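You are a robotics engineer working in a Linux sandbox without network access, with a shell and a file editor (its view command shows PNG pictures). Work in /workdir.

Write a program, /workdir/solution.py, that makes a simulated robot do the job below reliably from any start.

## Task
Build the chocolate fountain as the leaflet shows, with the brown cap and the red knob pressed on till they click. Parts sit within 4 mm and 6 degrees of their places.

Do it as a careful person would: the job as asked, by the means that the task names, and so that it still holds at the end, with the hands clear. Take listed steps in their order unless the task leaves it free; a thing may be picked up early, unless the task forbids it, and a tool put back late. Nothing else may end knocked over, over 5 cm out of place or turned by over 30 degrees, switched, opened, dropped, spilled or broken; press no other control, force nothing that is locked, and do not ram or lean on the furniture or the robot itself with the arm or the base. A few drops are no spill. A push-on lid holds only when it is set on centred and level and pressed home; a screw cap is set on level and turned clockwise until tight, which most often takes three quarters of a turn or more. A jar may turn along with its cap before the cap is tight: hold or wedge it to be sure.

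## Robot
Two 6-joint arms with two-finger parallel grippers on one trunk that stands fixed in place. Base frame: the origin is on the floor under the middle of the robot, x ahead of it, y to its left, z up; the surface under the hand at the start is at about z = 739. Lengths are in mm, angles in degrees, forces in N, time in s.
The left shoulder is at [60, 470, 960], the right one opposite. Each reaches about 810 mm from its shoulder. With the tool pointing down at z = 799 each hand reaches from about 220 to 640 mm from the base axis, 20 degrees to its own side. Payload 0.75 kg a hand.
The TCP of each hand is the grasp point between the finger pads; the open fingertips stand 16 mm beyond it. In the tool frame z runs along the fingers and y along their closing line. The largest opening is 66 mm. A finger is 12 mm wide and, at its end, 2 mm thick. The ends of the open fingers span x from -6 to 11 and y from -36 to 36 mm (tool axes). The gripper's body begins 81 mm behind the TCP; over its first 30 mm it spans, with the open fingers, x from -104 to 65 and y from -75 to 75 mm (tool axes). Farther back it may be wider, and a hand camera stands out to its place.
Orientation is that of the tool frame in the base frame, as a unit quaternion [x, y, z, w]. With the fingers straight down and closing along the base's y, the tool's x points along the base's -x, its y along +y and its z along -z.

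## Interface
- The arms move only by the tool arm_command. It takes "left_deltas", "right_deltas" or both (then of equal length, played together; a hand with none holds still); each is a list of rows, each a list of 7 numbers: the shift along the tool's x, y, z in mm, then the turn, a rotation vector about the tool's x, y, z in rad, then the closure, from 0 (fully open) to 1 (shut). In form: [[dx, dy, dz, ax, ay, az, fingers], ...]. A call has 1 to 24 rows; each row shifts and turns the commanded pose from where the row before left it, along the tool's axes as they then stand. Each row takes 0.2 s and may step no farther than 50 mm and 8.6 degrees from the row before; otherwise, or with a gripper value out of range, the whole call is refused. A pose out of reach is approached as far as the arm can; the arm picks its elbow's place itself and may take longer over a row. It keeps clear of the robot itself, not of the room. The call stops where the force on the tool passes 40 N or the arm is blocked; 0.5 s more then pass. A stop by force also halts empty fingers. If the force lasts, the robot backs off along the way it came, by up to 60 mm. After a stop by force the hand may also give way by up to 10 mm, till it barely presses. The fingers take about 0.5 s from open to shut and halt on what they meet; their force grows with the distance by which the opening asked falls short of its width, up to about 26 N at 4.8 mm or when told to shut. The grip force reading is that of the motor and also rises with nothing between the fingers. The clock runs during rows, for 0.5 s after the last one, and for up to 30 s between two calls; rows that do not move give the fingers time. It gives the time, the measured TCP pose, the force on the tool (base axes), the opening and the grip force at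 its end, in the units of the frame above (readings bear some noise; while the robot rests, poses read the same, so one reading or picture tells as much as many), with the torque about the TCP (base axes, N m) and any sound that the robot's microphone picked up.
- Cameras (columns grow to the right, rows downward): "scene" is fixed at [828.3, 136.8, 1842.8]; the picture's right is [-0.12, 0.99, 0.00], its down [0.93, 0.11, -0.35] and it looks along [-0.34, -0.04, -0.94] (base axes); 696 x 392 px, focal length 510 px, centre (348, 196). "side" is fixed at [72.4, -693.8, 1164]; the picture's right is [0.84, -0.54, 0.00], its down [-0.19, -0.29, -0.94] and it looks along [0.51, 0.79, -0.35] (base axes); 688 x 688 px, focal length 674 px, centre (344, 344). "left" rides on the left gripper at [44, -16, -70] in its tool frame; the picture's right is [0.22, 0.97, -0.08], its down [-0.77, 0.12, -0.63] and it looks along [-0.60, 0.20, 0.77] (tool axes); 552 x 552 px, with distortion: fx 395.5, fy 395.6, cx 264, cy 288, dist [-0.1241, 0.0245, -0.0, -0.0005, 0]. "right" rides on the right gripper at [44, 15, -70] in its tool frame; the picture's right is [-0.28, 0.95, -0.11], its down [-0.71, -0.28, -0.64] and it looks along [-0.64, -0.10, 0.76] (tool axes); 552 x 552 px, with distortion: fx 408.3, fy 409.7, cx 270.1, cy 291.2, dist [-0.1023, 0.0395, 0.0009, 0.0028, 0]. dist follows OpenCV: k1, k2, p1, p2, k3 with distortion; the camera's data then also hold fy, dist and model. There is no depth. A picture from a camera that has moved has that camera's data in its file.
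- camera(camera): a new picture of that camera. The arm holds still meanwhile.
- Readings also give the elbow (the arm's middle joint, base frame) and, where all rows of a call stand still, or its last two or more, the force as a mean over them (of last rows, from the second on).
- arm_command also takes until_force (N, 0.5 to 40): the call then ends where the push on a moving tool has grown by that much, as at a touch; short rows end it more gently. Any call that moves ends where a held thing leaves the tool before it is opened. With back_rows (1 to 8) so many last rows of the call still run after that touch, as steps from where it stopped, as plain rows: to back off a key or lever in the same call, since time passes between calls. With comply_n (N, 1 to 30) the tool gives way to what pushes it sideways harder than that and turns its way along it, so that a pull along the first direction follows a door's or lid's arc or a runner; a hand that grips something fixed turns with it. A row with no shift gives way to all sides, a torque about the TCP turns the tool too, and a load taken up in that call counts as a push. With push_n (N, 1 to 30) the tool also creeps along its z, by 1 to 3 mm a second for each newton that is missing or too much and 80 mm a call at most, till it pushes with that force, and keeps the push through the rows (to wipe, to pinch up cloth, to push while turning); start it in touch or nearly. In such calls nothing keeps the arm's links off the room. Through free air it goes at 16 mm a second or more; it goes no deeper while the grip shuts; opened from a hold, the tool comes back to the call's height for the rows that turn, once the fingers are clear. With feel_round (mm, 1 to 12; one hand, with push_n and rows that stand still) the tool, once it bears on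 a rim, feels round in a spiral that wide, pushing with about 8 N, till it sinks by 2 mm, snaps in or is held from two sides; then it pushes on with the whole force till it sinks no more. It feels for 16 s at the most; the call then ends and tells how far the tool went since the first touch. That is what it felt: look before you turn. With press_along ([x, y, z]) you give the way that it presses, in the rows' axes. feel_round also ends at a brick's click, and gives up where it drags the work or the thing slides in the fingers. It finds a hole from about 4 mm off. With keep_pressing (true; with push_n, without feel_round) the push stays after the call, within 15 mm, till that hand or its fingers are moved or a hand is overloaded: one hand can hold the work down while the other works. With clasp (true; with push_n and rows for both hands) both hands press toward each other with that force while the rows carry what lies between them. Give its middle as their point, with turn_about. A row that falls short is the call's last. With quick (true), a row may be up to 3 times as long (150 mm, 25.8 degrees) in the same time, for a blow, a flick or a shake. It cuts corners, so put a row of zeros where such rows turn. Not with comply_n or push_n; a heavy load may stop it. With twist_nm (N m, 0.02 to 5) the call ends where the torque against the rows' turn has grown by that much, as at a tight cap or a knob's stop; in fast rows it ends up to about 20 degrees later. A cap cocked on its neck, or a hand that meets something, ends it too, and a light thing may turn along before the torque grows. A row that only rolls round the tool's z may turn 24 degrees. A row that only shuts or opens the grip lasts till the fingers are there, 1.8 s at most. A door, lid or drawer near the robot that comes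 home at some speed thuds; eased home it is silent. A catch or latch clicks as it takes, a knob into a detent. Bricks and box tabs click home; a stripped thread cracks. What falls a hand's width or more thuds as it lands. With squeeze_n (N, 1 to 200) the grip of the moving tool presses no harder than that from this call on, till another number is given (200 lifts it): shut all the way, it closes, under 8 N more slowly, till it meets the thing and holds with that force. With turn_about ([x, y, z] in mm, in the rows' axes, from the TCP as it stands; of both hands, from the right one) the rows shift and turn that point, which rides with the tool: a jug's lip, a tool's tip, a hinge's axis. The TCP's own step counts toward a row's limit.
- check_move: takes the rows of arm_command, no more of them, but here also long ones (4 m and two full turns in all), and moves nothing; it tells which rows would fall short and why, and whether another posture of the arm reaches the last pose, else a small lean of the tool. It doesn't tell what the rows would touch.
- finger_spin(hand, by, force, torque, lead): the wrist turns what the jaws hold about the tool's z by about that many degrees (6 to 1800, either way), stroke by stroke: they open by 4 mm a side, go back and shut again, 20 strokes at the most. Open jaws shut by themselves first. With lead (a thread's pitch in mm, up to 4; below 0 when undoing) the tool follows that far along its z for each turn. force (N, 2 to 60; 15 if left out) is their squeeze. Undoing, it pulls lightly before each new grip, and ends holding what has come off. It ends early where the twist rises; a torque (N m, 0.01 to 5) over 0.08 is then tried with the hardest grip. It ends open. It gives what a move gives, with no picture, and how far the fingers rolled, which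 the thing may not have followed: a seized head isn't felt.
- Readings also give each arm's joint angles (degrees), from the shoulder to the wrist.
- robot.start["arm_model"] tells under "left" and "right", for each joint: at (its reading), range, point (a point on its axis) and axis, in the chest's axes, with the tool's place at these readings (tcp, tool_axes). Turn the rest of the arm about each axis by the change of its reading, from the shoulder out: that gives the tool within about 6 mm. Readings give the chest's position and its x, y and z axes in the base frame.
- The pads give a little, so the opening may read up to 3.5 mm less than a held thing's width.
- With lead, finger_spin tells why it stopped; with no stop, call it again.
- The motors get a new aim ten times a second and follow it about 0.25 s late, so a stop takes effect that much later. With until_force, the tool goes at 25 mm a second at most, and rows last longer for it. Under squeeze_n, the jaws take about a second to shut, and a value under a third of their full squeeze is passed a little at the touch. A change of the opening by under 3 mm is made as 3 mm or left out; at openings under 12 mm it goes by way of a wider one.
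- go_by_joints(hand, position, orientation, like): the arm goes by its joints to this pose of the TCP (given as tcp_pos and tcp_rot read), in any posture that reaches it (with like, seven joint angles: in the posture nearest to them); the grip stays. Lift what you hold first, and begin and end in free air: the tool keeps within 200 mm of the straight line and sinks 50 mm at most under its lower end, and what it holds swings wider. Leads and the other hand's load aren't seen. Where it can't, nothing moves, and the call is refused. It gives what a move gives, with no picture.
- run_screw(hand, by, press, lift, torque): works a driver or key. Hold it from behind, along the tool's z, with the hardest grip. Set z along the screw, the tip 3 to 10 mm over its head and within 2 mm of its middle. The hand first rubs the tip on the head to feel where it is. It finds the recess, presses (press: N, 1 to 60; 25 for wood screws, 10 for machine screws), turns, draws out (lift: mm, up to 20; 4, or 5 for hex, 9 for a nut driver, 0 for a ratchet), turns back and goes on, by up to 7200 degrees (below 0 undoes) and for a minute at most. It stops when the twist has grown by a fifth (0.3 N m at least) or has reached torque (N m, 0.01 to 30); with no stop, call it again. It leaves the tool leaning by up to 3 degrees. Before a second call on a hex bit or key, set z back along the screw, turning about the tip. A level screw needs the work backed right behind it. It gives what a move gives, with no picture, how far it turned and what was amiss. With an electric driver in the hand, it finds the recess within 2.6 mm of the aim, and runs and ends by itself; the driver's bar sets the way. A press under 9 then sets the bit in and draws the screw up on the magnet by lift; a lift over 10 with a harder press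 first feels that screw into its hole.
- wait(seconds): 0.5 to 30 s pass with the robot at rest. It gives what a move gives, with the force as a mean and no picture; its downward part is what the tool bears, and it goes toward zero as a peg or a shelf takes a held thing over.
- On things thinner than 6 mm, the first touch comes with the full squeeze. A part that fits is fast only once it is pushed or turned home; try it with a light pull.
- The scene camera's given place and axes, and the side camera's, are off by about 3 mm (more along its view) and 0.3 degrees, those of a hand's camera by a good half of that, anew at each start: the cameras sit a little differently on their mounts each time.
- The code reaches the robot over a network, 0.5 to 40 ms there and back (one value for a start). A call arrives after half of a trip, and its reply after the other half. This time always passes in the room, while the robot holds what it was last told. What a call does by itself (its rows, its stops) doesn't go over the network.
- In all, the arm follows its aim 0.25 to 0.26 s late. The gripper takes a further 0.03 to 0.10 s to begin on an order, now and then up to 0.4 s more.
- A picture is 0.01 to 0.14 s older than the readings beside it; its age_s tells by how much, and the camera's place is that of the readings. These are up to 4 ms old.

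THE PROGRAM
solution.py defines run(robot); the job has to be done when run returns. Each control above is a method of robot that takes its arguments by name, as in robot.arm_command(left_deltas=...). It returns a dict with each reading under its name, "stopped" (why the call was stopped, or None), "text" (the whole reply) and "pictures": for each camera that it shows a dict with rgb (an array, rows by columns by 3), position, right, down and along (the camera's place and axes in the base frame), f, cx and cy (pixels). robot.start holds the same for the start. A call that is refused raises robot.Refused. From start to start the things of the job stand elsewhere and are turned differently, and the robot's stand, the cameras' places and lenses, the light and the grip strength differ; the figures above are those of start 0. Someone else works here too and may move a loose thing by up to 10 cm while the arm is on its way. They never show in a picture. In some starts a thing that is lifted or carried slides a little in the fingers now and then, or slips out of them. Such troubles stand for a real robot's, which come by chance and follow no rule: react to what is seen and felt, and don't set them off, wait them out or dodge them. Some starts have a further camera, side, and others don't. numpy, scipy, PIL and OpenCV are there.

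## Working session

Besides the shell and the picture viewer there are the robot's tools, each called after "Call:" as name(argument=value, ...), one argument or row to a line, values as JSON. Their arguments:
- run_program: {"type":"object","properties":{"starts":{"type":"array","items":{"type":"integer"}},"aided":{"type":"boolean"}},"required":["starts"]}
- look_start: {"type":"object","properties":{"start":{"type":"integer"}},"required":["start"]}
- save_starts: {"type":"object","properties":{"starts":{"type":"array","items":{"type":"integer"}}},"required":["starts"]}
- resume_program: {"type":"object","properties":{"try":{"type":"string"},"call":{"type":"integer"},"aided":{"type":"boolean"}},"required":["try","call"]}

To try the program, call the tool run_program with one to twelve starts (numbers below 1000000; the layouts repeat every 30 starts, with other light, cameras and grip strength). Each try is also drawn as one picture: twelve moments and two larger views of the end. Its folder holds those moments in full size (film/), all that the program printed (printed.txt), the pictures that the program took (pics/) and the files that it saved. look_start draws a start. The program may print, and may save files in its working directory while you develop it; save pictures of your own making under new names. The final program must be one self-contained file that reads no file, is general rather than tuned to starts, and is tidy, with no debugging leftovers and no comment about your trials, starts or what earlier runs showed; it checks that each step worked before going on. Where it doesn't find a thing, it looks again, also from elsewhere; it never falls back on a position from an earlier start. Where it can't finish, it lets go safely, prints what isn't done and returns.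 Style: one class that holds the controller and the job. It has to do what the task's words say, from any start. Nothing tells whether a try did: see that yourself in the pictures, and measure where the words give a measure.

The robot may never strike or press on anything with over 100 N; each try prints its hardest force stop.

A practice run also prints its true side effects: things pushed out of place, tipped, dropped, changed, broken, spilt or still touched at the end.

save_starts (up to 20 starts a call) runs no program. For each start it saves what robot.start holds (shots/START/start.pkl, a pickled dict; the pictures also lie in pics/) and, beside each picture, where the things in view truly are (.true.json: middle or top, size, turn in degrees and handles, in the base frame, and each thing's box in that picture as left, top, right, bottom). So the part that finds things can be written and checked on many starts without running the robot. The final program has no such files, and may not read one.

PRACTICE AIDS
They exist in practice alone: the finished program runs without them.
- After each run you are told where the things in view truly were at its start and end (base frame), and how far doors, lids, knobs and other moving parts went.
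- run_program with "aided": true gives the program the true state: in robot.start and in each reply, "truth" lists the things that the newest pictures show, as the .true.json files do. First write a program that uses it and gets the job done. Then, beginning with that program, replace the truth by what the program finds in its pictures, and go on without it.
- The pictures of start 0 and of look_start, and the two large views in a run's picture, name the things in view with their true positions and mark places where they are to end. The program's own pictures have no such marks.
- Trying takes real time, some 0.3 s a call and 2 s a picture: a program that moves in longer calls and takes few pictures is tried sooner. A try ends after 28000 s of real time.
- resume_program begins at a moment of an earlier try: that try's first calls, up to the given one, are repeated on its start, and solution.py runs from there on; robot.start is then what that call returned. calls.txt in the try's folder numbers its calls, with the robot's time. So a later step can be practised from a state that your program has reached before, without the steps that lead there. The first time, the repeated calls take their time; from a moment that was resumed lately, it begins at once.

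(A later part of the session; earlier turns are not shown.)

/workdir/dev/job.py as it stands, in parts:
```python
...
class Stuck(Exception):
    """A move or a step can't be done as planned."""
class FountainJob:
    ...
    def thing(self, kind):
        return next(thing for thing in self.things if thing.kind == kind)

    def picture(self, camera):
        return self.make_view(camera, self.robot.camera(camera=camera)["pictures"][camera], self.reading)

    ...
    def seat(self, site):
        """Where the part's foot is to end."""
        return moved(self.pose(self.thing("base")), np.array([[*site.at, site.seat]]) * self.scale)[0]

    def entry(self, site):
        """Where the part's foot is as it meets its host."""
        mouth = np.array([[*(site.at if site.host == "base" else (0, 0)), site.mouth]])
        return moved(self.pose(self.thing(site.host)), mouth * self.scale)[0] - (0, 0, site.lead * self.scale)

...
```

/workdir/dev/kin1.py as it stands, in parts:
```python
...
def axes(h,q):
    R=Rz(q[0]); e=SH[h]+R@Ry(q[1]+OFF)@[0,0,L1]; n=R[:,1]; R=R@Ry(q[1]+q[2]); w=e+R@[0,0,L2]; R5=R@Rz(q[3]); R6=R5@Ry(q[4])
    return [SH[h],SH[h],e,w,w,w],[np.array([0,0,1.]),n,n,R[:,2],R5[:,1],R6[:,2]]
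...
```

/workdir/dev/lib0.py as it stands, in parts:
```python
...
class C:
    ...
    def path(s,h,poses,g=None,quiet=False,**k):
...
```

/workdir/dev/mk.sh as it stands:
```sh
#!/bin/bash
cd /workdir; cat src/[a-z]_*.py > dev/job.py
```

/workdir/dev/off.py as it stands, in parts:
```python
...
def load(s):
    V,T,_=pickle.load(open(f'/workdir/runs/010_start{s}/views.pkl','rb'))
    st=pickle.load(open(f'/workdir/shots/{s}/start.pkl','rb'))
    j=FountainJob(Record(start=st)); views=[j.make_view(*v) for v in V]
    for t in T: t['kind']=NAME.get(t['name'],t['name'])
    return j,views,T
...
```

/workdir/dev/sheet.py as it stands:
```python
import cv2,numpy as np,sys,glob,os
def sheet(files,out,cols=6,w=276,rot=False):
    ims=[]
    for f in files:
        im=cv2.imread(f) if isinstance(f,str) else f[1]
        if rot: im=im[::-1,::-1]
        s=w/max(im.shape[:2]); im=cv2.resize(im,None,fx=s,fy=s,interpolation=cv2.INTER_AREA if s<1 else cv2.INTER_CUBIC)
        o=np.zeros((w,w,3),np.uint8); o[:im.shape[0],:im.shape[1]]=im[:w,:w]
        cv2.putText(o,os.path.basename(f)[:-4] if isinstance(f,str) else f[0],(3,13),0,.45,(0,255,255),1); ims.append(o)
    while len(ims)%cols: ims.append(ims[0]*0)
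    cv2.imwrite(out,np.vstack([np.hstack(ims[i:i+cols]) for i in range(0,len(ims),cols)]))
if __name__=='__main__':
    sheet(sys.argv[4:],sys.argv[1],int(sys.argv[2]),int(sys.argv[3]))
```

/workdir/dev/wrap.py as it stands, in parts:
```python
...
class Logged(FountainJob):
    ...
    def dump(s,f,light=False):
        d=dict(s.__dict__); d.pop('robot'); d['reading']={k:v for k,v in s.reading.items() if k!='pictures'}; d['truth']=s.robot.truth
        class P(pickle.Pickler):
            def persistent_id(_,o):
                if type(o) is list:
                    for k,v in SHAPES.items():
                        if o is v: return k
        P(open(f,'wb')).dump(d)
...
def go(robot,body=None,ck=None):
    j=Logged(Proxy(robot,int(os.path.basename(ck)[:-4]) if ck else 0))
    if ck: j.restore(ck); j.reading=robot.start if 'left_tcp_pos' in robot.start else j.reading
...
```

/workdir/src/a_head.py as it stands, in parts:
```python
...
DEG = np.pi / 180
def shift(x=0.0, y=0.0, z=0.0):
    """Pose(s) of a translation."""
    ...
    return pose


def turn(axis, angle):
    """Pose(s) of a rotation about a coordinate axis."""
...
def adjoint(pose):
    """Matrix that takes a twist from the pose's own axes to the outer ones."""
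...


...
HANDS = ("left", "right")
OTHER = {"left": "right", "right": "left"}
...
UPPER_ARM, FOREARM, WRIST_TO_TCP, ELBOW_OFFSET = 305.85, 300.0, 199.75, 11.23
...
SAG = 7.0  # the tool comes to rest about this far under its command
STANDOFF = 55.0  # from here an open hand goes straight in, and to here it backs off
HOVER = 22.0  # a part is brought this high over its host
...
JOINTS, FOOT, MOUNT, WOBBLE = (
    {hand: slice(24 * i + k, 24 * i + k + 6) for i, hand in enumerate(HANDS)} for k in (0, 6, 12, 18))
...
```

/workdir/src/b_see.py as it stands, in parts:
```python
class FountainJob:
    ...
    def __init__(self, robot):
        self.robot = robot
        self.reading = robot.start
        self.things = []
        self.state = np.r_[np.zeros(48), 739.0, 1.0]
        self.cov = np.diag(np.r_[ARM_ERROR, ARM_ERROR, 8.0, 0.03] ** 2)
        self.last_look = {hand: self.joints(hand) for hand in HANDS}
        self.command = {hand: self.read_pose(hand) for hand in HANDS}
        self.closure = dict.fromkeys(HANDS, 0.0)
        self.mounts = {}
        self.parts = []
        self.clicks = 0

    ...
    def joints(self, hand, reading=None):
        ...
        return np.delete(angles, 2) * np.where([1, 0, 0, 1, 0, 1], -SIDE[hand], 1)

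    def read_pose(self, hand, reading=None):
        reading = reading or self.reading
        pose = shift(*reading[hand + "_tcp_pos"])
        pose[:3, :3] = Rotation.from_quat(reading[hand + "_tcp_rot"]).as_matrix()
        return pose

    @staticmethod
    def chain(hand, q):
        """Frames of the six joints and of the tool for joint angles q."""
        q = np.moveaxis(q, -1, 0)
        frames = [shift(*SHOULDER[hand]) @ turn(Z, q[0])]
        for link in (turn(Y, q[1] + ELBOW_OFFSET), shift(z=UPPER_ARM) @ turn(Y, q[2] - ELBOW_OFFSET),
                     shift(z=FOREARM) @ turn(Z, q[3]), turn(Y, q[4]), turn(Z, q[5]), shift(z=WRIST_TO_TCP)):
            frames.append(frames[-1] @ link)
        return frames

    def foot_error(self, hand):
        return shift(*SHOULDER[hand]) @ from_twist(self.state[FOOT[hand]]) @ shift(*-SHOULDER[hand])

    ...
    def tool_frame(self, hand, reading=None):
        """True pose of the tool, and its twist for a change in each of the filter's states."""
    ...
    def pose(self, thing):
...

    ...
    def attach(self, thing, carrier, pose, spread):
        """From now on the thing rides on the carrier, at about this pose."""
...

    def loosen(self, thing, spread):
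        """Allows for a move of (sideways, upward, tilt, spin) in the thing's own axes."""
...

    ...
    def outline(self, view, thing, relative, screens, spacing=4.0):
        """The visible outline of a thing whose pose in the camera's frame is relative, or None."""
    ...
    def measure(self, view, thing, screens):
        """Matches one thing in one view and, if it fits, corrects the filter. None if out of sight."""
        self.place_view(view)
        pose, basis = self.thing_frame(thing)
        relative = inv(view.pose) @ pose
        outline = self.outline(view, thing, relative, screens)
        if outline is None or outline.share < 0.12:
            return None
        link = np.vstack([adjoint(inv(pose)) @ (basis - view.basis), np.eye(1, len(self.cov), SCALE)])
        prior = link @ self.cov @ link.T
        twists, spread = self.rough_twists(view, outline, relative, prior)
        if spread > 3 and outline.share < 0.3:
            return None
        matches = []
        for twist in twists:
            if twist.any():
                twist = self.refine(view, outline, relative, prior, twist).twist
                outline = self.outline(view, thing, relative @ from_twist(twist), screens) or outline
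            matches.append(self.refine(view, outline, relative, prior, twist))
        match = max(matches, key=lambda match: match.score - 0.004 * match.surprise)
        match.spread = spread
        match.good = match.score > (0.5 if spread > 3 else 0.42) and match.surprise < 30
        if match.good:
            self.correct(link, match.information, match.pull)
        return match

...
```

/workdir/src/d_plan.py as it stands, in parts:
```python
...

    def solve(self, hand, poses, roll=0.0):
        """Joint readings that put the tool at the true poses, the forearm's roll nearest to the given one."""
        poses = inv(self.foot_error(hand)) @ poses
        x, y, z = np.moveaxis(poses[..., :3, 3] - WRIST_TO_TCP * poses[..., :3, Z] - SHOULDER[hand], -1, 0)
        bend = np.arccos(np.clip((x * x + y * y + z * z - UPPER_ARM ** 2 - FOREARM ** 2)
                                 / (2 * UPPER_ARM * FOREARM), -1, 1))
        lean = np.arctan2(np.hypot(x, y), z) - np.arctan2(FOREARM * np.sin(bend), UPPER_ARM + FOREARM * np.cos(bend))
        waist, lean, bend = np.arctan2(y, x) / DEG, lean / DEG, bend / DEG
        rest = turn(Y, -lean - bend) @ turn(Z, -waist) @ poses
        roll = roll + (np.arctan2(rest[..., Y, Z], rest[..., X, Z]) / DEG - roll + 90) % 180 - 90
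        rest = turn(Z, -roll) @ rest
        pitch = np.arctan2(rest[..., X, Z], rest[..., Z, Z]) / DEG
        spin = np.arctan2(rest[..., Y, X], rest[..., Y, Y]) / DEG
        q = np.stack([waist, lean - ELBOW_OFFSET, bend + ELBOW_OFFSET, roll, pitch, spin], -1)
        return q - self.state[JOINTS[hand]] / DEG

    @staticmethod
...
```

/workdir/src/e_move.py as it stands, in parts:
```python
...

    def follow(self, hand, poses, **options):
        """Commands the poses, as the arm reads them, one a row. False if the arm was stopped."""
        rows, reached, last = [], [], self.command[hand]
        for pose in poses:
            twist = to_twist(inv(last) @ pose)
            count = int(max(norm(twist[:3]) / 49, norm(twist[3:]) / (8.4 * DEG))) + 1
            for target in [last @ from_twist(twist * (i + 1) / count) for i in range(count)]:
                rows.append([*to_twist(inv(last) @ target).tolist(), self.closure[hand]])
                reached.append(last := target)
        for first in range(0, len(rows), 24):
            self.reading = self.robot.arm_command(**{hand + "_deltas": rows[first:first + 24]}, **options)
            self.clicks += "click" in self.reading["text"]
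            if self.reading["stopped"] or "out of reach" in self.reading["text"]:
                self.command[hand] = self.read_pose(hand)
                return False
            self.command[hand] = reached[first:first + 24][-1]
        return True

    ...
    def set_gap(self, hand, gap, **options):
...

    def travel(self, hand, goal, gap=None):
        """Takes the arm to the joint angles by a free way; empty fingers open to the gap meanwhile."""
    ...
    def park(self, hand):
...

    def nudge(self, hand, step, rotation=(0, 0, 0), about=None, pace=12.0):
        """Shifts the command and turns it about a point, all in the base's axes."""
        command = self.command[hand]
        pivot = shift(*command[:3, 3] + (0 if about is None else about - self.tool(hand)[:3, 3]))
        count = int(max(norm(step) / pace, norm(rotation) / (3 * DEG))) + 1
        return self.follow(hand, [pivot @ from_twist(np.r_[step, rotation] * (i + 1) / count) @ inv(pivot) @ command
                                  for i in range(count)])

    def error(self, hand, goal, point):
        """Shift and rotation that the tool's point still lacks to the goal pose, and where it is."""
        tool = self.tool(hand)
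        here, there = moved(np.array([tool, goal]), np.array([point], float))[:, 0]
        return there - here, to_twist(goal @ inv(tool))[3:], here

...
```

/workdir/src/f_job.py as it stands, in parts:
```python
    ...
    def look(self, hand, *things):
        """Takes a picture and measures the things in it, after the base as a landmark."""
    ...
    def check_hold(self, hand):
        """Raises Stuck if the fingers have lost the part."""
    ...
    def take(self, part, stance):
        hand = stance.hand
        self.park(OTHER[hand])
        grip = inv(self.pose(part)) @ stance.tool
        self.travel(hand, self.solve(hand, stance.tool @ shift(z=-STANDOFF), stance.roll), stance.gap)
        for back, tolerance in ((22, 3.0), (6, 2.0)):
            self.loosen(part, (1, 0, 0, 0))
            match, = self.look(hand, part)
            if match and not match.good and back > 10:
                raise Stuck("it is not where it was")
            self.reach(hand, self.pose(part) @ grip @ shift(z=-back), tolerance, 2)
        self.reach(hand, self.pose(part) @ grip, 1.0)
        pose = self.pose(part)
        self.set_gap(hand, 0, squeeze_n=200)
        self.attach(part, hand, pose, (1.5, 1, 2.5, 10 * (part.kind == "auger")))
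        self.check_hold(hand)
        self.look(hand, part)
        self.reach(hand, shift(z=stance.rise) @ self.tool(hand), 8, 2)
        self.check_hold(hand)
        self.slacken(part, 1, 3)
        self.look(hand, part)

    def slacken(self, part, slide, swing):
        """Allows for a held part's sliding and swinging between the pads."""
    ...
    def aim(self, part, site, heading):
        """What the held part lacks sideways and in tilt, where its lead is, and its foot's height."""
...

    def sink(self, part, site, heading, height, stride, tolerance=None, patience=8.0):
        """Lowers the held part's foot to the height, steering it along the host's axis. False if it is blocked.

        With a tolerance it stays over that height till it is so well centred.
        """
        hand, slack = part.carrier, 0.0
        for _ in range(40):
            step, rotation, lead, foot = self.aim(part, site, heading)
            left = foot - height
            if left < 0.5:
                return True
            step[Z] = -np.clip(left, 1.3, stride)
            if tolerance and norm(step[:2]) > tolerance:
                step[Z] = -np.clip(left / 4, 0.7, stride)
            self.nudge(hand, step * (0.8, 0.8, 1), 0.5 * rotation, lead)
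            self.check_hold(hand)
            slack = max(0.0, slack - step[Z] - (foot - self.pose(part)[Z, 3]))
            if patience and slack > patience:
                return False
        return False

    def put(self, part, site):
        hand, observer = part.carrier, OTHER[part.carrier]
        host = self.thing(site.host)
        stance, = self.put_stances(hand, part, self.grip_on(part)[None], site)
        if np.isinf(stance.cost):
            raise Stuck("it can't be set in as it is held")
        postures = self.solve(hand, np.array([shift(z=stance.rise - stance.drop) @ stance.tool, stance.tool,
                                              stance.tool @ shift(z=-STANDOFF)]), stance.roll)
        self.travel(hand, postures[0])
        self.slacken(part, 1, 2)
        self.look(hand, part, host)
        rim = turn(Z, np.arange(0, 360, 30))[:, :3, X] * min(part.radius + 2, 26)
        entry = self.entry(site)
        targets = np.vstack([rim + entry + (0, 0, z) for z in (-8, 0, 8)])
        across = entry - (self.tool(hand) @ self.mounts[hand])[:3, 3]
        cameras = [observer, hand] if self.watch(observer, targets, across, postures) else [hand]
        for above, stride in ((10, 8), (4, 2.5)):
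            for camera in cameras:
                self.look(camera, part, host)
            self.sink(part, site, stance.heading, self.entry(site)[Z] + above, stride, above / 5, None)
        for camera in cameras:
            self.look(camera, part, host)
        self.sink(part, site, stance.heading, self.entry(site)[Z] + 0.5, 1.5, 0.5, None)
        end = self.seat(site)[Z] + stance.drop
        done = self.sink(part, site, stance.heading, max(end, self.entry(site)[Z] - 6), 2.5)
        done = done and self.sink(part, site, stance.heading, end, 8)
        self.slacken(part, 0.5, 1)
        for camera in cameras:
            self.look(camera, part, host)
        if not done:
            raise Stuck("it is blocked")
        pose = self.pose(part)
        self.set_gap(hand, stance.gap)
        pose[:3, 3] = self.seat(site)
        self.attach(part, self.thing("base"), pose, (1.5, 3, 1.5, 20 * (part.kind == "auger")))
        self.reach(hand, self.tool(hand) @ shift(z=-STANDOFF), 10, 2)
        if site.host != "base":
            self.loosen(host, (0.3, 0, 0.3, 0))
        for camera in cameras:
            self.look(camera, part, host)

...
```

```bash
cd /workdir; python3 - <<'E'
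p='src/e_move.py'; s=open(p).read()
a=s.index('    def nudge('); b=s.index('    def error(')
s=s[:a]+'''    def nudge(self, hand, step, rotation=(0, 0, 0), about=None, pace=10.0):
        """Shifts a point of the tool and turns the tool about it, all in the base's axes.

        A big joint that turns round must first cross its play, so small amends are left to the wrist.
        """
        tool, basis = self.tool_frame(hand)
        jacobian = adjoint(shift(*-(tool[:3, 3] if about is None else about))) @ basis[:, JOINTS[hand]] * DEG
        jacobian, wanted, options = jacobian / LEEWAY[:, None], np.r_[step, rotation] / LEEWAY, []
        for moving in product((0, 1), (0, 1), (0, 1), (1,), (1,), (1,)):
            free = jacobian * moving
            change = np.linalg.solve(free.T @ free + 0.005 * np.eye(6), free.T @ wanted)
            crossing = moving * (np.sign(change) * PLAY - self.play[hand])
            options.append((norm(free @ change - wanted) ** 2 + 6 * np.abs(crossing).sum(), change, crossing))
        _, change, crossing = min(options, key=lambda option: option[0])
        count = int(max(norm(step) / pace, np.abs(change).max() / 3) + np.abs(crossing).max()) + 1
        q = self.commanded_joints(hand, self.command[hand]) + np.linspace(crossing, crossing + change, count + 1)[1:]
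        return self.follow(hand, self.chain(hand, q)[-1])

'''+s[b:]
s=s.replace('''        for first in range(0, len(rows), 24):
''','''        for change in np.diff(self.commanded_joints(hand, np.array([self.command[hand], *reached])), axis=0):
            self.play[hand] = np.clip(self.play[hand] + change, -PLAY, PLAY)
        for first in range(0, len(rows), 24):
''')
s=s.replace('''    def follow(''','''    def commanded_joints(self, hand, poses):
        return self.invert(hand, poses, self.joints(hand)[3])

    def follow(''')
open(p,'w').write(s)
p='src/d_plan.py'; s=open(p).read()
s=s.replace('''    def solve(self, hand, poses, roll=0.0):
        """Joint readings that put the tool at the true poses, the forearm's roll nearest to the given one."""
        poses = inv(self.foot_error(hand)) @ poses
''','''    @staticmethod
    def invert(hand, poses, roll):
        """Joint angles for poses of the tool, the forearm's roll nearest to the given one."""
''')
s=s.replace('''        q = np.stack([waist, lean - ELBOW_OFFSET, bend + ELBOW_OFFSET, roll, pitch, spin], -1)
        return q - self.state[JOINTS[hand]] / DEG
''','''        return np.stack([waist, lean - ELBOW_OFFSET, bend + ELBOW_OFFSET, roll, pitch, spin], -1)

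    def solve(self, hand, poses, roll=0.0):
        """Joint readings that put the tool at the true poses."""
        return self.invert(hand, inv(self.foot_error(hand)) @ poses, roll) - self.state[JOINTS[hand]] / DEG
''')
open(p,'w').write(s)
p='src/a_head.py'; s=open(p).read()
s=s.replace('''STANDOFF =''','''PLAY = np.array([0.19, 0.52, 0.22, 0, 0, 0])  # friction holds a joint till its command is this far ahead
LEEWAY = np.r_[0.3, 0.3, 0.7, np.array([0.6, 0.6, 1.2]) * DEG]  # errors of a fine move that weigh alike
STANDOFF =''')
open(p,'w').write(s)
p='src/b_see.py'; s=open(p).read()
s=s.replace('''        self.closure =''','''        self.play = {hand: np.zeros(6) for hand in HANDS}
        self.closure =''')
open(p,'w').write(s)
E
dev/mk.sh; cat > solution.py <<'E'
import sys; sys.path.insert(0,'/workdir/dev')
from wrap import *
def body(j):
    for hand in HANDS: j.mounts[hand] = inv(j.read_pose(hand)) @ j.picture(hand).given
    for hand in ('right','left'): j.park(hand)
    D=[]; rng=np.random.default_rng(1)
    for hand,p,head,tilt,low in (('left',(480,0,960),-45,40,10),('left',(480,30,920),-45,35,100),('right',(480,-50,950),45,30,10),('right',(400,-300,900),20,20,10)):
        j.park(OTHER[hand])
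        for trial in range(4):
            goal=shift(*(p+rng.uniform(-6,6,3)))@turn(Z,head)@turn(Y,180-tilt); pt=inv(goal)[:3,:3]@(0,0,-low)+(0,0,10)
            j.travel(hand,j.solve(hand,shift(*rng.uniform(-3,3,2),24)@goal)); R=[]
            for k in range(30):
                step,rot,here=j.error(hand,goal,pt); R.append(np.r_[step,np.degrees(rot)]); left=-step[2]; off=norm(step[:2])
                if left<-2: break
                step[2]=-(np.clip(left/2.5,2.4,8) if off<.6+max(0,left-4)/3 else np.clip(left-5,0,2.4))
                j.nudge(hand,step*(((.9,)*2 if off>1.5 else (.6,)*2)+(1,)),rot*.7,here)
            D.append(np.array(R))
    pickle.dump(D,open('D.pkl','wb'))
def run(robot): go(robot,body)
E
cat > dev/t12.py <<'E'
from off import *
for R in pickle.load(open(sys.argv[1]+'/D.pkl','rb')):
    print(len(R),' '.join('%.0f:%.1f'%(-r[2],norm(r[:2])) for r in R),'tilt %.1f'%norm(R[-1,3:5]))
E
```

```text
(no output)
```

Call:
run_program(
  starts=[2],
  aided=true,
)

```text
start 2: the program ran to its end; ended at 205 s after 245 calls; force stops 0; side effects: none; picture: runs/014_start2/film.png
truly, at the start (base frame, mm): fountain base middle [463.0, -12.0, 788.0], turned -180.0 degrees; fountain basin middle [417.0, 218.0, 761.0], turned -169.0 degrees; shaft seal middle [278.0, 436.0, 749.0], turned 39.0 degrees; tower tube middle [573.0, 245.0, 809.0], turned 10.0 degrees; long spacer middle [409.0, 426.0, 761.0], turned -147.0 degrees; large tier middle [456.0, -260.0, 758.0], turned -110.0 degrees; short spacer middle [588.0, 442.0, 756.0], turned -38.0 degrees; medium tier middle [391.0, -410.0, 758.0], turned 159.0 degrees; short spacer middle [665.0, 243.0, 756.0], turned -117.0 degrees; small tier middle [667.0, -382.0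, 758.0], turned -42.0 degrees; tower crown middle [690.0, -492.0, 757.0], turned 53.0 degrees; white auger middle [559.0, 159.0, 834.0], turned 103.0 degrees; auger guide middle [290.0, -114.0, 759.0], turned -15.0 degrees; skewer cup middle [597.0, -217.0, 778.0], turned 22.0 degrees; auger cap middle [315.0, 9.0, 754.0], turned -1.0 degrees; switch knob middle [309.0, -172.0, 752.0], turned 27.0 degrees
truly, at the end (base frame, mm): fountain base middle [463.0, -12.0, 788.0], turned -180.0 degrees; fountain basin middle [417.0, 218.0, 761.0], turned -169.0 degrees; shaft seal middle [278.0, 436.0, 749.0], turned 39.0 degrees; tower tube middle [573.0, 245.0, 809.0], turned 10.0 degrees; long spacer middle [409.0, 426.0, 761.0], turned -147.0 degrees; large tier middle [456.0, -260.0, 758.0], turned -110.0 degrees; short spacer middle [588.0, 442.0, 756.0], turned -38.0 degrees; medium tier middle [391.0, -410.0, 758.0], turned 159.0 degrees; short spacer middle [665.0, 243.0, 756.0], turned -117.0 degrees; small tier middle [667.0, -382.0, 758.0], turned -42.0 degrees; tower crown middle [690.0, -492.0, 757.0], turned 53.0 degrees; white auger middle [559.0, 159.0, 834.0], turned 103.0 degrees; auger guide middle [290.0, -114.0, 759.0], turned -15.0 degrees; skewer cup middle [597.0, -217.0, 778.0], turned 22.0 degrees; auger cap middle [315.0, 9.0, 754.0], turned -1.0 degrees; switch knob middle [309.0, -172.0, 752.0], turned 27.0 degrees
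```

```bash
cd /workdir; python3 dev/t12.py runs/014_start2
```

```text
10 31:1.8 26:2.9 17:1.0 11:0.6 7:0.7 3:0.3 1:0.7 1:1.0 0:0.3 -2:1.0 tilt 0.3
12 18:2.0 10:2.4 4:1.6 5:1.8 5:0.3 4:0.5 1:0.1 -1:0.7 -1:0.7 -1:0.3 -2:0.5 -6:1.0 tilt 1.6
9 30:1.8 23:1.5 16:0.9 8:0.4 5:0.4 3:0.9 1:0.5 -1:1.7 -2:1.2 tilt 0.5
10 18:2.0 13:0.5 5:0.7 5:0.1 0:0.1 1:0.8 1:0.9 -1:1.4 -2:0.3 -4:1.4 tilt 0.5
11 19:4.0 11:2.4 9:0.2 5:0.4 2:0.5 -0:1.1 -0:1.2 -0:1.4 -0:0.2 -1:0.5 -4:0.5 tilt 1.6
22 14:9.9 15:1.0 8:0.2 6:0.8 3:0.7 3:0.5 2:1.0 2:1.4 2:0.8 1:0.6 -0:0.7 -1:1.5 -1:0.9 -1:1.9 -1:1.3 -1:1.3 -0:2.5 -1:1.0 -1:1.2 -2:1.2 -1:0.6 -2:0.3 tilt 2.2
12 27:4.6 24:0.9 15:1.0 12:3.3 4:2.2 5:0.6 6:2.2 5:2.1 1:4.1 1:0.3 0:0.4 -2:0.7 tilt 1.7
26 14:7.3 15:1.8 8:0.3 5:0.7 3:1.4 3:1.0 3:1.1 2:1.0 2:1.1 3:2.1 2:0.9 2:1.5 2:0.8 2:0.9 2:0.9 2:1.2 2:1.3 2:1.3 1:2.0 3:0.6 2:1.8 -0:0.8 -1:1.5 -1:0.5 -1:0.4 -5:1.5 tilt 0.9
22 30:1.7 25:2.1 16:0.8 11:0.9 7:0.4 3:1.1 3:0.9 2:0.8 2:0.7 1:1.0 1:1.2 -0:0.8 -0:1.0 -0:1.0 -1:1.1 -1:0.8 0:0.8 -1:0.6 -0:0.8 -0:0.8 -1:1.5 -4:1.4 tilt 0.4
20 15:4.0 14:2.1 6:0.5 6:0.5 4:1.1 4:1.1 4:1.9 4:1.4 3:1.0 2:1.3 2:0.4 2:0.3 2:0.7 1:0.6 0:0.7 -1:0.6 -1:0.6 -1:0.7 -2:1.0 -3:0.9 tilt 0.9
18 30:2.0 23:1.4 17:2.1 9:0.8 6:1.1 5:0.1 2:0.6 2:0.9 1:1.0 1:1.6 1:1.0 1:0.8 -1:1.2 -1:0.6 -0:0.6 -0:1.0 -0:1.2 -4:1.8 tilt 0.8
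12 15:3.9 12:1.6 7:1.1 6:0.9 4:0.6 2:0.4 0:0.6 -0:0.6 -0:0.5 0:1.3 -1:0.4 -3:0.2 tilt 1.0
12 30:7.2 22:1.4 14:1.4 8:0.1 5:1.1 3:1.3 3:0.1 2:1.0 2:1.0 1:0.3 -1:0.3 -3:0.6 tilt 0.1
15 24:1.1 20:2.0 11:1.0 6:0.9 4:0.4 1:1.0 0:1.3 -1:1.3 -1:1.0 -1:1.2 -1:1.5 -1:1.2 -2:0.4 -2:0.6 -4:1.1 tilt 0.5
7 23:2.7 18:2.0 10:0.5 7:0.7 4:0.5 1:0.5 -2:1.5 tilt 0.4
22 24:0.4 18:1.2 12:1.1 6:1.5 4:1.4 4:1.3 3:1.4 3:1.2 4:0.9 4:1.1 4:1.5 3:1.5 3:1.0 3:1.2 3:0.6 3:0.6 3:0.6 4:1.6 3:0.6 3:0.3 0:0.5 -3:0.9 tilt 0.2
```

```bash
cd /workdir; cat > solution.py <<'E'
import sys; sys.path.insert(0,'/workdir/dev')
from wrap import *
def body(j):
    for hand in HANDS: j.mounts[hand] = inv(j.read_pose(hand)) @ j.picture(hand).given
    for hand in ('right','left'): j.park(hand)
    D=[]; hand='right'
    q0=j.solve(hand,shift(480,-50,950)@turn(Z,45)@turn(Y,150)); j.travel(hand,q0)
    c=j.solve(hand,j.command[hand],q0[3])
    for i,d,n in ((4,.12,1),(3,.12,1),(5,.2,1),(0,.08,1),(4,.6,1),(4,.6,5),(3,.6,1),(1,.3,1)):
        for sg in [1]*9+[-1]*9:
            c0=c.copy(); c[i]+=sg*d
            j.follow(hand,j.chain(hand,np.linspace(c0,c,n+1)[1:])[-1])
            D.append((i,d,c.copy(),j.joints(hand),j.read_pose(hand)))
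    pickle.dump(D,open('D.pkl','wb'))
def run(robot): go(robot,body)
E
cat > dev/t13.py <<'E'
from off import *
D=pickle.load(open(sys.argv[1]+'/D.pkl','rb'))
for k in range(0,len(D),18):
    d=D[k:k+18]; print('joint',d[0][0],'step',d[0][1]); Q=np.array([x[3] for x in d])-D[max(0,k-1)][3]
    for i in range(6):
        if np.abs(Q[:,i]).max()>.05: print('  q%d'%i,' '.join('%4.1f'%v for v in Q[:,i]))
    print('  mm',' '.join('%4.1f'%norm(x[4][:3,3]-D[max(0,k-1)][4][:3,3]) for x in d))
E
```

```text
(no output)
```

Call:
run_program(
  starts=[2],
  aided=true,
)

```text
start 2: the program ran to its end; ended at 132 s after 149 calls; force stops 0; side effects: none; picture: runs/015_start2/film.png
truly, at the start (base frame, mm): fountain base middle [463.0, -12.0, 788.0], turned -180.0 degrees; fountain basin middle [417.0, 218.0, 761.0], turned -169.0 degrees; shaft seal middle [278.0, 436.0, 749.0], turned 39.0 degrees; tower tube middle [573.0, 245.0, 809.0], turned 10.0 degrees; long spacer middle [409.0, 426.0, 761.0], turned -147.0 degrees; large tier middle [456.0, -260.0, 758.0], turned -110.0 degrees; short spacer middle [588.0, 442.0, 756.0], turned -38.0 degrees; medium tier middle [391.0, -410.0, 758.0], turned 159.0 degrees; short spacer middle [665.0, 243.0, 756.0], turned -117.0 degrees; small tier middle [667.0, -382.0, 758.0], turned -42.0 degrees; tower crown middle [690.0, -492.0, 757.0], turned 53.0 degrees; white auger middle [559.0, 159.0, 834.0], turned 103.0 degrees; auger guide middle [290.0, -114.0, 759.0], turned -15.0 degrees; skewer cup middle [597.0, -217.0, 778.0], turned 22.0 degrees; auger cap middle [315.0, 9.0, 754.0], turned -1.0 degrees; switch knob middle [309.0, -172.0, 752.0], turned 27.0 degrees
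truly, at the end (base frame, mm): fountain base middle [463.0, -12.0, 788.0], turned -180.0 degrees; fountain basin middle [417.0, 218.0, 761.0], turned -169.0 degrees; shaft seal middle [278.0, 436.0, 749.0], turned 39.0 degrees; tower tube middle [573.0, 245.0, 809.0], turned 10.0 degrees; long spacer middle [409.0, 426.0, 761.0], turned -147.0 degrees; large tier middle [456.0, -260.0, 758.0], turned -110.0 degrees; short spacer middle [588.0, 442.0, 756.0], turned -38.0 degrees; medium tier middle [391.0, -410.0, 758.0], turned 159.0 degrees; short spacer middle [665.0, 243.0, 756.0], turned -117.0 degrees; small tier middle [667.0, -382.0, 758.0], turned -42.0 degrees; tower crown middle [690.0, -492.0, 757.0], turned 53.0 degrees; white auger middle [559.0, 159.0, 834.0], turned 103.0 degrees; auger guide middle [290.0, -114.0, 759.0], turned -15.0 degrees; skewer cup middle [597.0, -217.0, 778.0], turned 22.0 degrees; auger cap middle [315.0, 9.0, 754.0], turned -1.0 degrees; switch knob middle [309.0, -172.0, 752.0], turned 27.0 degrees
```

```bash
cd /workdir; python3 dev/t13.py runs/015_start2
```

```text
joint 4 step 0.12
  q0  0.0  0.0  0.0  0.0  0.0  0.1  0.1  0.1  0.0  0.0  0.0  0.0  0.0  0.1  0.1  0.0  0.0  0.0
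  q1  0.0  0.0  0.0  0.1  0.1  0.3  0.3  0.3  0.3  0.3  0.3  0.3  0.3  0.5  0.5  0.5  0.5  0.5
  q2  0.0  0.0  0.1 -0.2 -0.2 -0.4 -0.4 -0.4 -0.4 -0.4 -0.4 -0.4 -0.4 -0.8 -0.8 -0.8 -0.7 -0.7
  q3  0.0  0.0  0.0  0.2  0.2  0.4  0.3  0.3  0.3  0.3  0.3  0.2  0.2  0.2  0.4  0.3  0.2  0.2
  q4  0.0 -0.3 -0.3  0.3  0.3  0.5  0.6  0.6  0.6  0.6  0.6  0.6  0.7  0.8  0.7  0.1 -0.1 -0.1
  q5  0.0  0.0  0.0  0.0  0.0 -0.4 -0.4 -0.4 -0.4 -0.4 -0.4 -0.4 -0.4 -0.4 -0.4 -0.4 -0.4 -0.4
  mm  0.0  0.6  0.7  0.8  0.8  1.4  1.3  1.3  1.2  1.2  1.2  1.2  1.2  1.3  1.7  3.3  3.1  3.1
joint 3 step 0.12
  q0  0.0  0.0  0.1  0.1  0.0  0.0  0.1  0.0  0.0  0.0  0.1  0.1  0.1  0.0  0.0  0.0  0.0  0.0
  q2  0.0  0.0  0.0  0.0  0.0  0.0  0.0  0.0  0.0  0.0  0.0  0.0  0.0  0.1  0.1  0.1  0.1  0.1
  q3  0.0  0.0  0.6  0.5  0.5  0.4  1.1  1.1  1.1  1.1  1.1  1.1  1.1  0.5  0.5  0.5  0.4 -0.1
  q4  0.0  0.0  0.0  0.0  0.0  0.0  0.0  0.0  0.0  0.0  0.0  0.0  0.0 -0.3 -0.3 -0.3 -0.3  0.1
  mm  0.1  0.1  1.6  1.5  1.2  1.2  2.8  2.8  2.8  2.8  2.8  2.8  2.8  1.5  1.5  1.5  1.3  0.8
joint 5 step 0.2
  q0  0.0  0.0  0.0  0.1  0.1  0.1  0.1  0.0  0.0  0.0  0.0  0.0  0.1  0.1  0.1  0.0  0.0  0.1
  q2  0.0  0.0  0.0  0.0  0.0  0.0  0.0  0.0  0.0  0.0  0.0  0.0  0.0  0.0 -0.1  0.0  0.0  0.0
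  q3  0.0 -0.1 -0.1  0.2  0.2  0.2  0.4  0.0  0.0  0.0  0.0  0.0  0.1  0.1  0.1 -0.2 -0.2 -0.2
  q4  0.0 -0.3 -0.3 -0.2 -0.2 -0.2 -0.2 -0.1 -0.1 -0.1 -0.1 -0.1  0.0  0.1  0.1  0.1  0.1  0.1
  q5  0.0  0.5  0.5  0.8  0.8  0.8  1.0  1.6  1.6  1.6  1.6  1.6  1.3  1.3  1.3  1.3  1.3  0.5
  mm  0.1  0.9  0.9  0.7  0.7  0.7  1.0  0.4  0.3  0.3  0.3  0.3  0.5  0.5  0.5  0.8  0.8  0.7
joint 0 step 0.08
  q0 -0.1  0.0  0.0  0.0  0.1  0.1  0.2  0.4  0.4  0.4  0.4  0.4  0.4  0.4  0.4  0.4  0.3  0.3
  q3  0.0  0.0  0.3  0.3  0.3  0.3  0.3  0.3  0.3  0.3  0.3  0.2  0.3  0.4  0.4  0.5  0.6  0.4
  q4  0.0  0.0 -0.1 -0.2 -0.2 -0.2 -0.2  0.0  0.0  0.0  0.0  0.0  0.0  0.0  0.0  0.0 -0.2 -0.1
  q5  0.0  0.0 -0.1 -0.1 -0.1 -0.1 -0.1 -0.1 -0.1 -0.1 -0.1 -0.1 -0.2 -0.4 -0.5 -0.7 -0.7 -0.5
  mm  0.3  0.3  1.4  1.5  2.8  2.8  3.7  5.5  5.5  5.6  5.6  5.6  5.7  6.0  6.1  6.4  5.6  5.1
joint 4 step 0.6
  q0 -0.1 -0.1 -0.1 -0.1 -0.1 -0.1 -0.1 -0.1 -0.1 -0.1 -0.1 -0.1 -0.1 -0.1 -0.1 -0.1 -0.1 -0.1
  q2  0.0  0.0  0.2  0.2  0.2  0.2  0.2  0.2  0.2  0.2  0.2  0.1  0.2  0.2  0.2  0.1  0.1  0.0
  q3  0.2  0.0  0.1 -0.3 -0.2  0.1  0.1 -0.2 -0.2  0.0  0.1  0.1  0.1  0.1  0.1 -0.2  0.1  0.1
  q4  0.4  1.1  1.2  1.8  2.7  3.0  3.9  4.4  4.6  4.7  4.3  4.1  2.6  2.2  1.8  1.5  0.6  0.5
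  q5  0.0  0.0  0.1  0.4  0.3  0.1  0.1  0.1  0.2  0.2  0.1  0.1  0.1  0.1  0.1  0.3  0.1  0.1
  mm  1.6  4.3  5.8  7.9 10.8 12.1 15.1 16.8 17.8 17.8 16.5 15.3 10.6  9.2  7.7  6.5  3.3  2.2
joint 4 step 0.6
  q1  0.0  0.0  0.0  0.0  0.0  0.0  0.0  0.0  0.0  0.0  0.0  0.0  0.1  0.1  0.1  0.1  0.1  0.1
  q2  0.0  0.0  0.0  0.0 -0.2 -0.2 -0.2 -0.1 -0.1 -0.2 -0.2 -0.2 -0.4 -0.2 -0.2 -0.2 -0.2 -0.2
  q3  0.0 -0.2 -0.2 -0.2 -0.2 -0.2 -0.2 -0.2 -0.2 -0.4 -0.4  0.0  0.0 -0.3  0.0 -0.2  0.1 -0.2
  q4 -0.4  0.2  1.1  1.8  2.9  2.8  3.6  4.2  4.9  4.5  3.5  3.1  2.5  1.7  1.8  1.0  0.1 -0.5
  q5  0.0  0.3  0.3  0.3  0.2  0.2  0.2  0.0  0.0  0.1  0.1  0.0 -0.1  0.1  0.0 -0.1 -0.2 -0.1
  mm  1.4  1.0  3.8  6.5  9.0  8.7 11.5 14.2 16.6 14.5 11.0  9.4  6.9  5.2  5.4  2.7  0.3  2.7
joint 3 step 0.6
  q2  0.0  0.0  0.0  0.0  0.0  0.0  0.0  0.0  0.0  0.1  0.1  0.1  0.1  0.1  0.1  0.1  0.1  0.1
  q3  0.4  0.7  1.3  2.4  3.2  3.6  4.0  4.1  5.4  5.1  4.3  3.5  3.2  2.4  2.1  1.8  1.0  0.3
  q4  0.0  0.1 -0.2 -0.2 -0.2 -0.2 -0.2 -0.2 -0.2 -0.4 -0.2 -0.2 -0.4 -0.4  0.1 -0.2  0.0  0.1
  q5  0.1  0.2  0.3  0.3  0.0  0.0  0.0  0.3  0.3  0.3  0.3  0.2  0.2  0.1  0.2  0.0  0.0  0.0
  mm  1.0  1.9  3.5  6.1  8.4  9.4 10.2 10.6 14.2 13.3 11.2  9.1  8.4  6.3  5.5  4.6  2.6  1.5
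joint 1 step 0.3
  q1  0.0  0.1  0.4  0.7  1.0  1.2  1.4  1.9  2.1  2.1  2.1  2.1  2.1  2.1  2.0  1.9  1.7  1.2
  q2  0.0  0.2  0.2  0.3  0.3  0.3  0.3  0.3  0.3  0.3  0.3  0.2  0.2  0.2  0.0  0.0  0.0  0.0
  q3  0.0 -0.1 -0.3 -0.3 -0.3 -0.3 -0.3 -0.3 -0.3 -0.3 -0.3 -0.3  0.0 -0.1 -0.4 -0.2  0.0 -0.4
  q4 -0.2 -0.7 -0.8 -0.8 -0.4 -0.6 -0.4 -0.5 -0.6 -0.5  0.0  0.1  0.1  0.0 -0.5 -0.1  0.1 -0.1
  q5  0.0  0.0  0.2  0.2  0.2  0.2  0.2  0.2  0.2  0.2  0.2  0.2  0.0  0.0  0.3  0.1 -0.1  0.2
  mm  0.8  1.7  4.3  8.0 12.0 13.7 16.3 21.3 23.3 23.6 24.4 24.0 24.0 23.8 20.6 20.3 18.2 12.9
```

```bash
cd /workdir; python3 - <<'E'
p='src/e_move.py'; s=open(p).read()
s=s.replace('''        return self.follow(hand, self.chain(hand, q)[-1])

    def error''','''        if circle:
            angles = np.linspace(0, 2 * np.pi, 9)[:, None]
            q = np.vstack([q, q[-1] + circle * np.c_[np.cos(angles), np.sin(angles)] @ by_wrist.T, q[-1]])
        self.follow(hand, self.chain(hand, q)[-1])
        return (jacobian @ change * LEEWAY)[:3]

    def error''')
s=s.replace('about=None, pace=10.0):','about=None, pace=10.0, circle=0.0):')
s=s.replace('''        if circle:
''','''        if circle:
            by_wrist = np.linalg.solve(jacobian[:3].T @ jacobian[:3] + np.diag(3000 * PLAY + 1),
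                                       jacobian[:2].T / LEEWAY[:2])
''')
open(p,'w').write(s)
p='src/f_job.py'; s=open(p).read()
a=s.index('    def sink('); b=s.index('    def put(')
s=s[:a]+'''    def sink(self, part, site, heading, height, stride, search=()):
        """Lowers the held part's foot to the height, steering it along the host's axis. False if it is blocked.

        Where it bears on something, it feels round in circles of the radii in search.
        """
        hand, slack, search = part.carrier, 0.0, list(search)
        for _ in range(40):
            step, rotation, lead, foot = self.aim(part, site, heading)
            if foot < height + 1:
                return True
            step *= np.clip(norm(step[:2]) / 3, 0.4, 0.9)
            step[Z], circle = -np.clip(foot - height, 2.4, stride), 0
            if slack > 3.5 and foot < self.entry(site)[Z] + 3:
                if not search:
                    return False
                step[Z], circle = min(0, slack - 4.5), search.pop(0)
            expected = self.nudge(hand, step, 0.5 * rotation, lead, stride / 2.5, circle)
            self.check_hold(hand)
            slack = max(0.0, slack - expected[Z] - 1.2 * (foot - self.pose(part)[Z, 3]))
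            if foot > self.entry(site)[Z] + 6:
                slack = 0.0
        return False

'''+s[b:]
a=s.index('        for above, stride in ((10, 8)'); b=s.index('        pose = self.pose(part)\n        self.set_gap(hand, stance.gap)')
s=s[:a]+'''        for attempt in range(4):
            for above in (13, 6):
                for camera in cameras:
                    self.look(camera, part, host)
                self.sink(part, site, stance.heading, self.entry(site)[Z] + above, above / 2.5)
            for camera in cameras:
                self.look(camera, part, host)
            end = self.seat(site)[Z] + stance.drop
            done = self.sink(part, site, stance.heading, max(end, self.entry(site)[Z] - 7), 2.5, (1.5, 2.5, 3.5))
            self.slacken(part, 0.5, 1)
            if site.host != "base":
                self.loosen(host, (0.2, 0, 0.5, 0))
            for camera in cameras:
                self.look(camera, part, host)
            if done:
                break
            self.nudge(hand, (0, 0, 22))
        else:
            raise Stuck("it is blocked")
        self.sink(part, site, stance.heading, end - 10 * (stance.drop == 0), 6)
        if site.click:
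            for _ in range(12):
                if self.clicks > clicks:
                    break
                step, rotation, lead, foot = self.aim(part, site, stance.heading)
                self.nudge(hand, (*0.7 * step[:2], -3), 0.5 * rotation, lead, 1.5)
        self.slacken(part, 0.5, 1)
        for camera in cameras:
            self.look(camera, part, host)
'''+s[b:]
s=s.replace('''        host = self.thing(site.host)
''','''        host, clicks = self.thing(site.host), self.clicks
''')
s=s.replace("        pose[:3, 3] = self.seat(site)\n","        if stance.drop:\n            pose[:3, 3] = self.seat(site)\n")
s=s.replace("self.attach(part, hand, pose, (1.5, 1, 2.5,","self.attach(part, hand, pose, (3 if part.kind == 'basin' else 1.5, 1, 2.5,")
open(p,'w').write(s)
p='src/b_see.py'; s=open(p).read()
s=s.replace("if spread > 3 and outline.share < 0.3:","if spread > 3 and outline.share < 0.3 and len(outline.points) < 60:")
open(p,'w').write(s)
E
dev/mk.sh; cat > solution.py <<'E'
import sys; sys.path.insert(0,'/workdir/dev')
from wrap import *
def run(robot): go(robot)
E
```

```text
(no output)
```

Call:
run_program(
  starts=[2,5],
  aided=true,
)

```text
start 2: the program ran to its end; ended at 127 s after 97 calls; force stops 0; side effects: fo seal is still touched; picture: runs/016_start2/film.png
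truly, at the start (base frame, mm): fountain base middle [463.0, -12.0, 788.0], turned -180.0 degrees; fountain basin middle [417.0, 218.0, 761.0], turned -169.0 degrees; shaft seal middle [278.0, 436.0, 749.0], turned 39.0 degrees; tower tube middle [573.0, 245.0, 809.0], turned 10.0 degrees; long spacer middle [409.0, 426.0, 761.0], turned -147.0 degrees; large tier middle [456.0, -260.0, 758.0], turned -110.0 degrees; short spacer middle [588.0, 442.0, 756.0], turned -38.0 degrees; medium tier middle [391.0, -410.0, 758.0], turned 159.0 degrees; short spacer middle [665.0, 243.0, 756.0], turned -117.0 degrees; small tier middle [667.0, -382.0, 758.0], turned -42.0 degrees; tower crown middle [690.0, -492.0, 757.0], turned 53.0 degrees; white auger middle [559.0, 159.0, 834.0], turned 103.0 degrees; auger guide middle [290.0, -114.0, 759.0], turned -15.0 degrees; skewer cup middle [597.0, -217.0, 778.0], turned 22.0 degrees; auger cap middle [315.0, 9.0, 754.0], turned -1.0 degrees; switch knob middle [309.0, -172.0, 752.0], turned 27.0 degrees
truly, at the end (base frame, mm): fountain base middle [463.0, -12.0, 788.0], turned -180.0 degrees; fountain basin middle [509.0, -12.0, 822.0], turned 126.0 degrees; shaft seal middle [278.0, 436.0, 750.0], turned 41.0 degrees; tower tube middle [573.0, 245.0, 809.0], turned 10.0 degrees; long spacer middle [409.0, 426.0, 761.0], turned -147.0 degrees; large tier middle [456.0, -260.0, 758.0], turned -110.0 degrees; short spacer middle [588.0, 442.0, 756.0], turned -38.0 degrees; medium tier middle [391.0, -410.0, 758.0], turned 159.0 degrees; short spacer middle [665.0, 243.0, 756.0], turned -117.0 degrees; small tier middle [667.0, -382.0, 758.0], turned -42.0 degrees; tower crown middle [690.0, -492.0, 757.0], turned 53.0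 degrees; white auger middle [559.0, 159.0, 834.0], turned 103.0 degrees; auger guide middle [290.0, -114.0, 759.0], turned -15.0 degrees; skewer cup middle [597.0, -217.0, 778.0], turned 22.0 degrees; auger cap middle [315.0, 9.0, 754.0], turned -1.0 degrees; switch knob middle [309.0, -172.0, 752.0], turned 27.0 degrees
7, in g
    try: r=f(s,*a,**k)
           ~^^^^^^^^^^
  File "/workdir/dev/job.py", line 1318, in take
    self.check_hold(hand)
    ~~~~~~~~~~~~~~~^^^^^^
  File "/workdir/dev/job.py", line 1301, in check_hold
    raise Stuck("it is not between the fingers")
job.Stuck: it is not between the fingers

start 5: the program ran to its end; ended at 200 s after 164 calls; force stops 0; side effects: fo seal is still touched; picture: runs/016_start5/film.png
truly, at the start (base frame, mm): fountain base middle [460.0, -32.0, 778.0], turned -80.0 degrees; fountain basin middle [385.0, 193.0, 751.0], turned -75.0 degrees; shaft seal middle [343.0, 382.0, 739.0], turned -23.0 degrees; tower tube middle [575.0, 191.0, 800.0], turned -140.0 degrees; long spacer middle [663.0, -337.0, 751.0], turned -166.0 degrees; large tier middle [357.0, -277.0, 748.0], turned 149.0 degrees; short spacer middle [406.0, 335.0, 746.0], turned -99.0 degrees; medium tier middle [445.0, -416.0, 748.0], turned -177.0 degrees; short spacer middle [476.0, 441.0, 746.0], turned 42.0 degrees; small tier middle [475.0, -240.0, 748.0], turned 121.0 degrees; tower crown middle [617.0, 316.0, 747.0], turned -25.0 degrees; white auger middle [732.0, 416.0, 824.0], turned 39.0 degrees; auger guide middle [332.0, 9.0, 749.0], turned 0.0 degrees; skewer cup middle [499.0, -325.0, 768.0], turned -40.0 degrees; auger cap middle [574.0, -51.0, 744.0], turned -82.0 degrees; switch knob middle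 [320.0, -149.0, 743.0], turned 166.0 degrees
truly, at the end (base frame, mm): fountain base middle [460.0, -32.0, 778.0], turned -80.0 degrees; fountain basin middle [452.0, 13.0, 812.0], turned -110.0 degrees; shaft seal middle [447.0, 12.0, 828.0], turned -37.0 degrees; tower tube middle [575.0, 191.0, 800.0], turned -140.0 degrees; long spacer middle [663.0, -337.0, 751.0], turned -166.0 degrees; large tier middle [357.0, -277.0, 748.0], turned 149.0 degrees; short spacer middle [406.0, 335.0, 746.0], turned -99.0 degrees; medium tier middle [445.0, -416.0, 748.0], turned -177.0 degrees; short spacer middle [476.0, 441.0, 746.0], turned 42.0 degrees; small tier middle [475.0, -240.0, 748.0], turned 121.0 degrees; tower crown middle [617.0, 316.0, 747.0], turned -25.0 degrees; white auger middle [732.0, 416.0, 824.0], turned 39.0 degrees; auger guide middle [332.0, 9.0, 749.0], turned 0.0 degrees; skewer cup middle [499.0, -325.0, 768.0], turned -40.0 degrees; auger cap middle [574.0, -51.0, 744.0], turned -82.0 degrees; switch knob middle [320.0, -149.0, 743.0], turned 166.0 degrees
7, in g
    try: r=f(s,*a,**k)
           ~^^^^^^^^^^
  File "/workdir/dev/job.py", line 1374, in sink
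    self.check_hold(hand)
    ~~~~~~~~~~~~~~~^^^^^^
  File "/workdir/dev/job.py", line 1301, in check_hold
    raise Stuck("it is not between the fingers")
job.Stuck: it is not between the fingers
```

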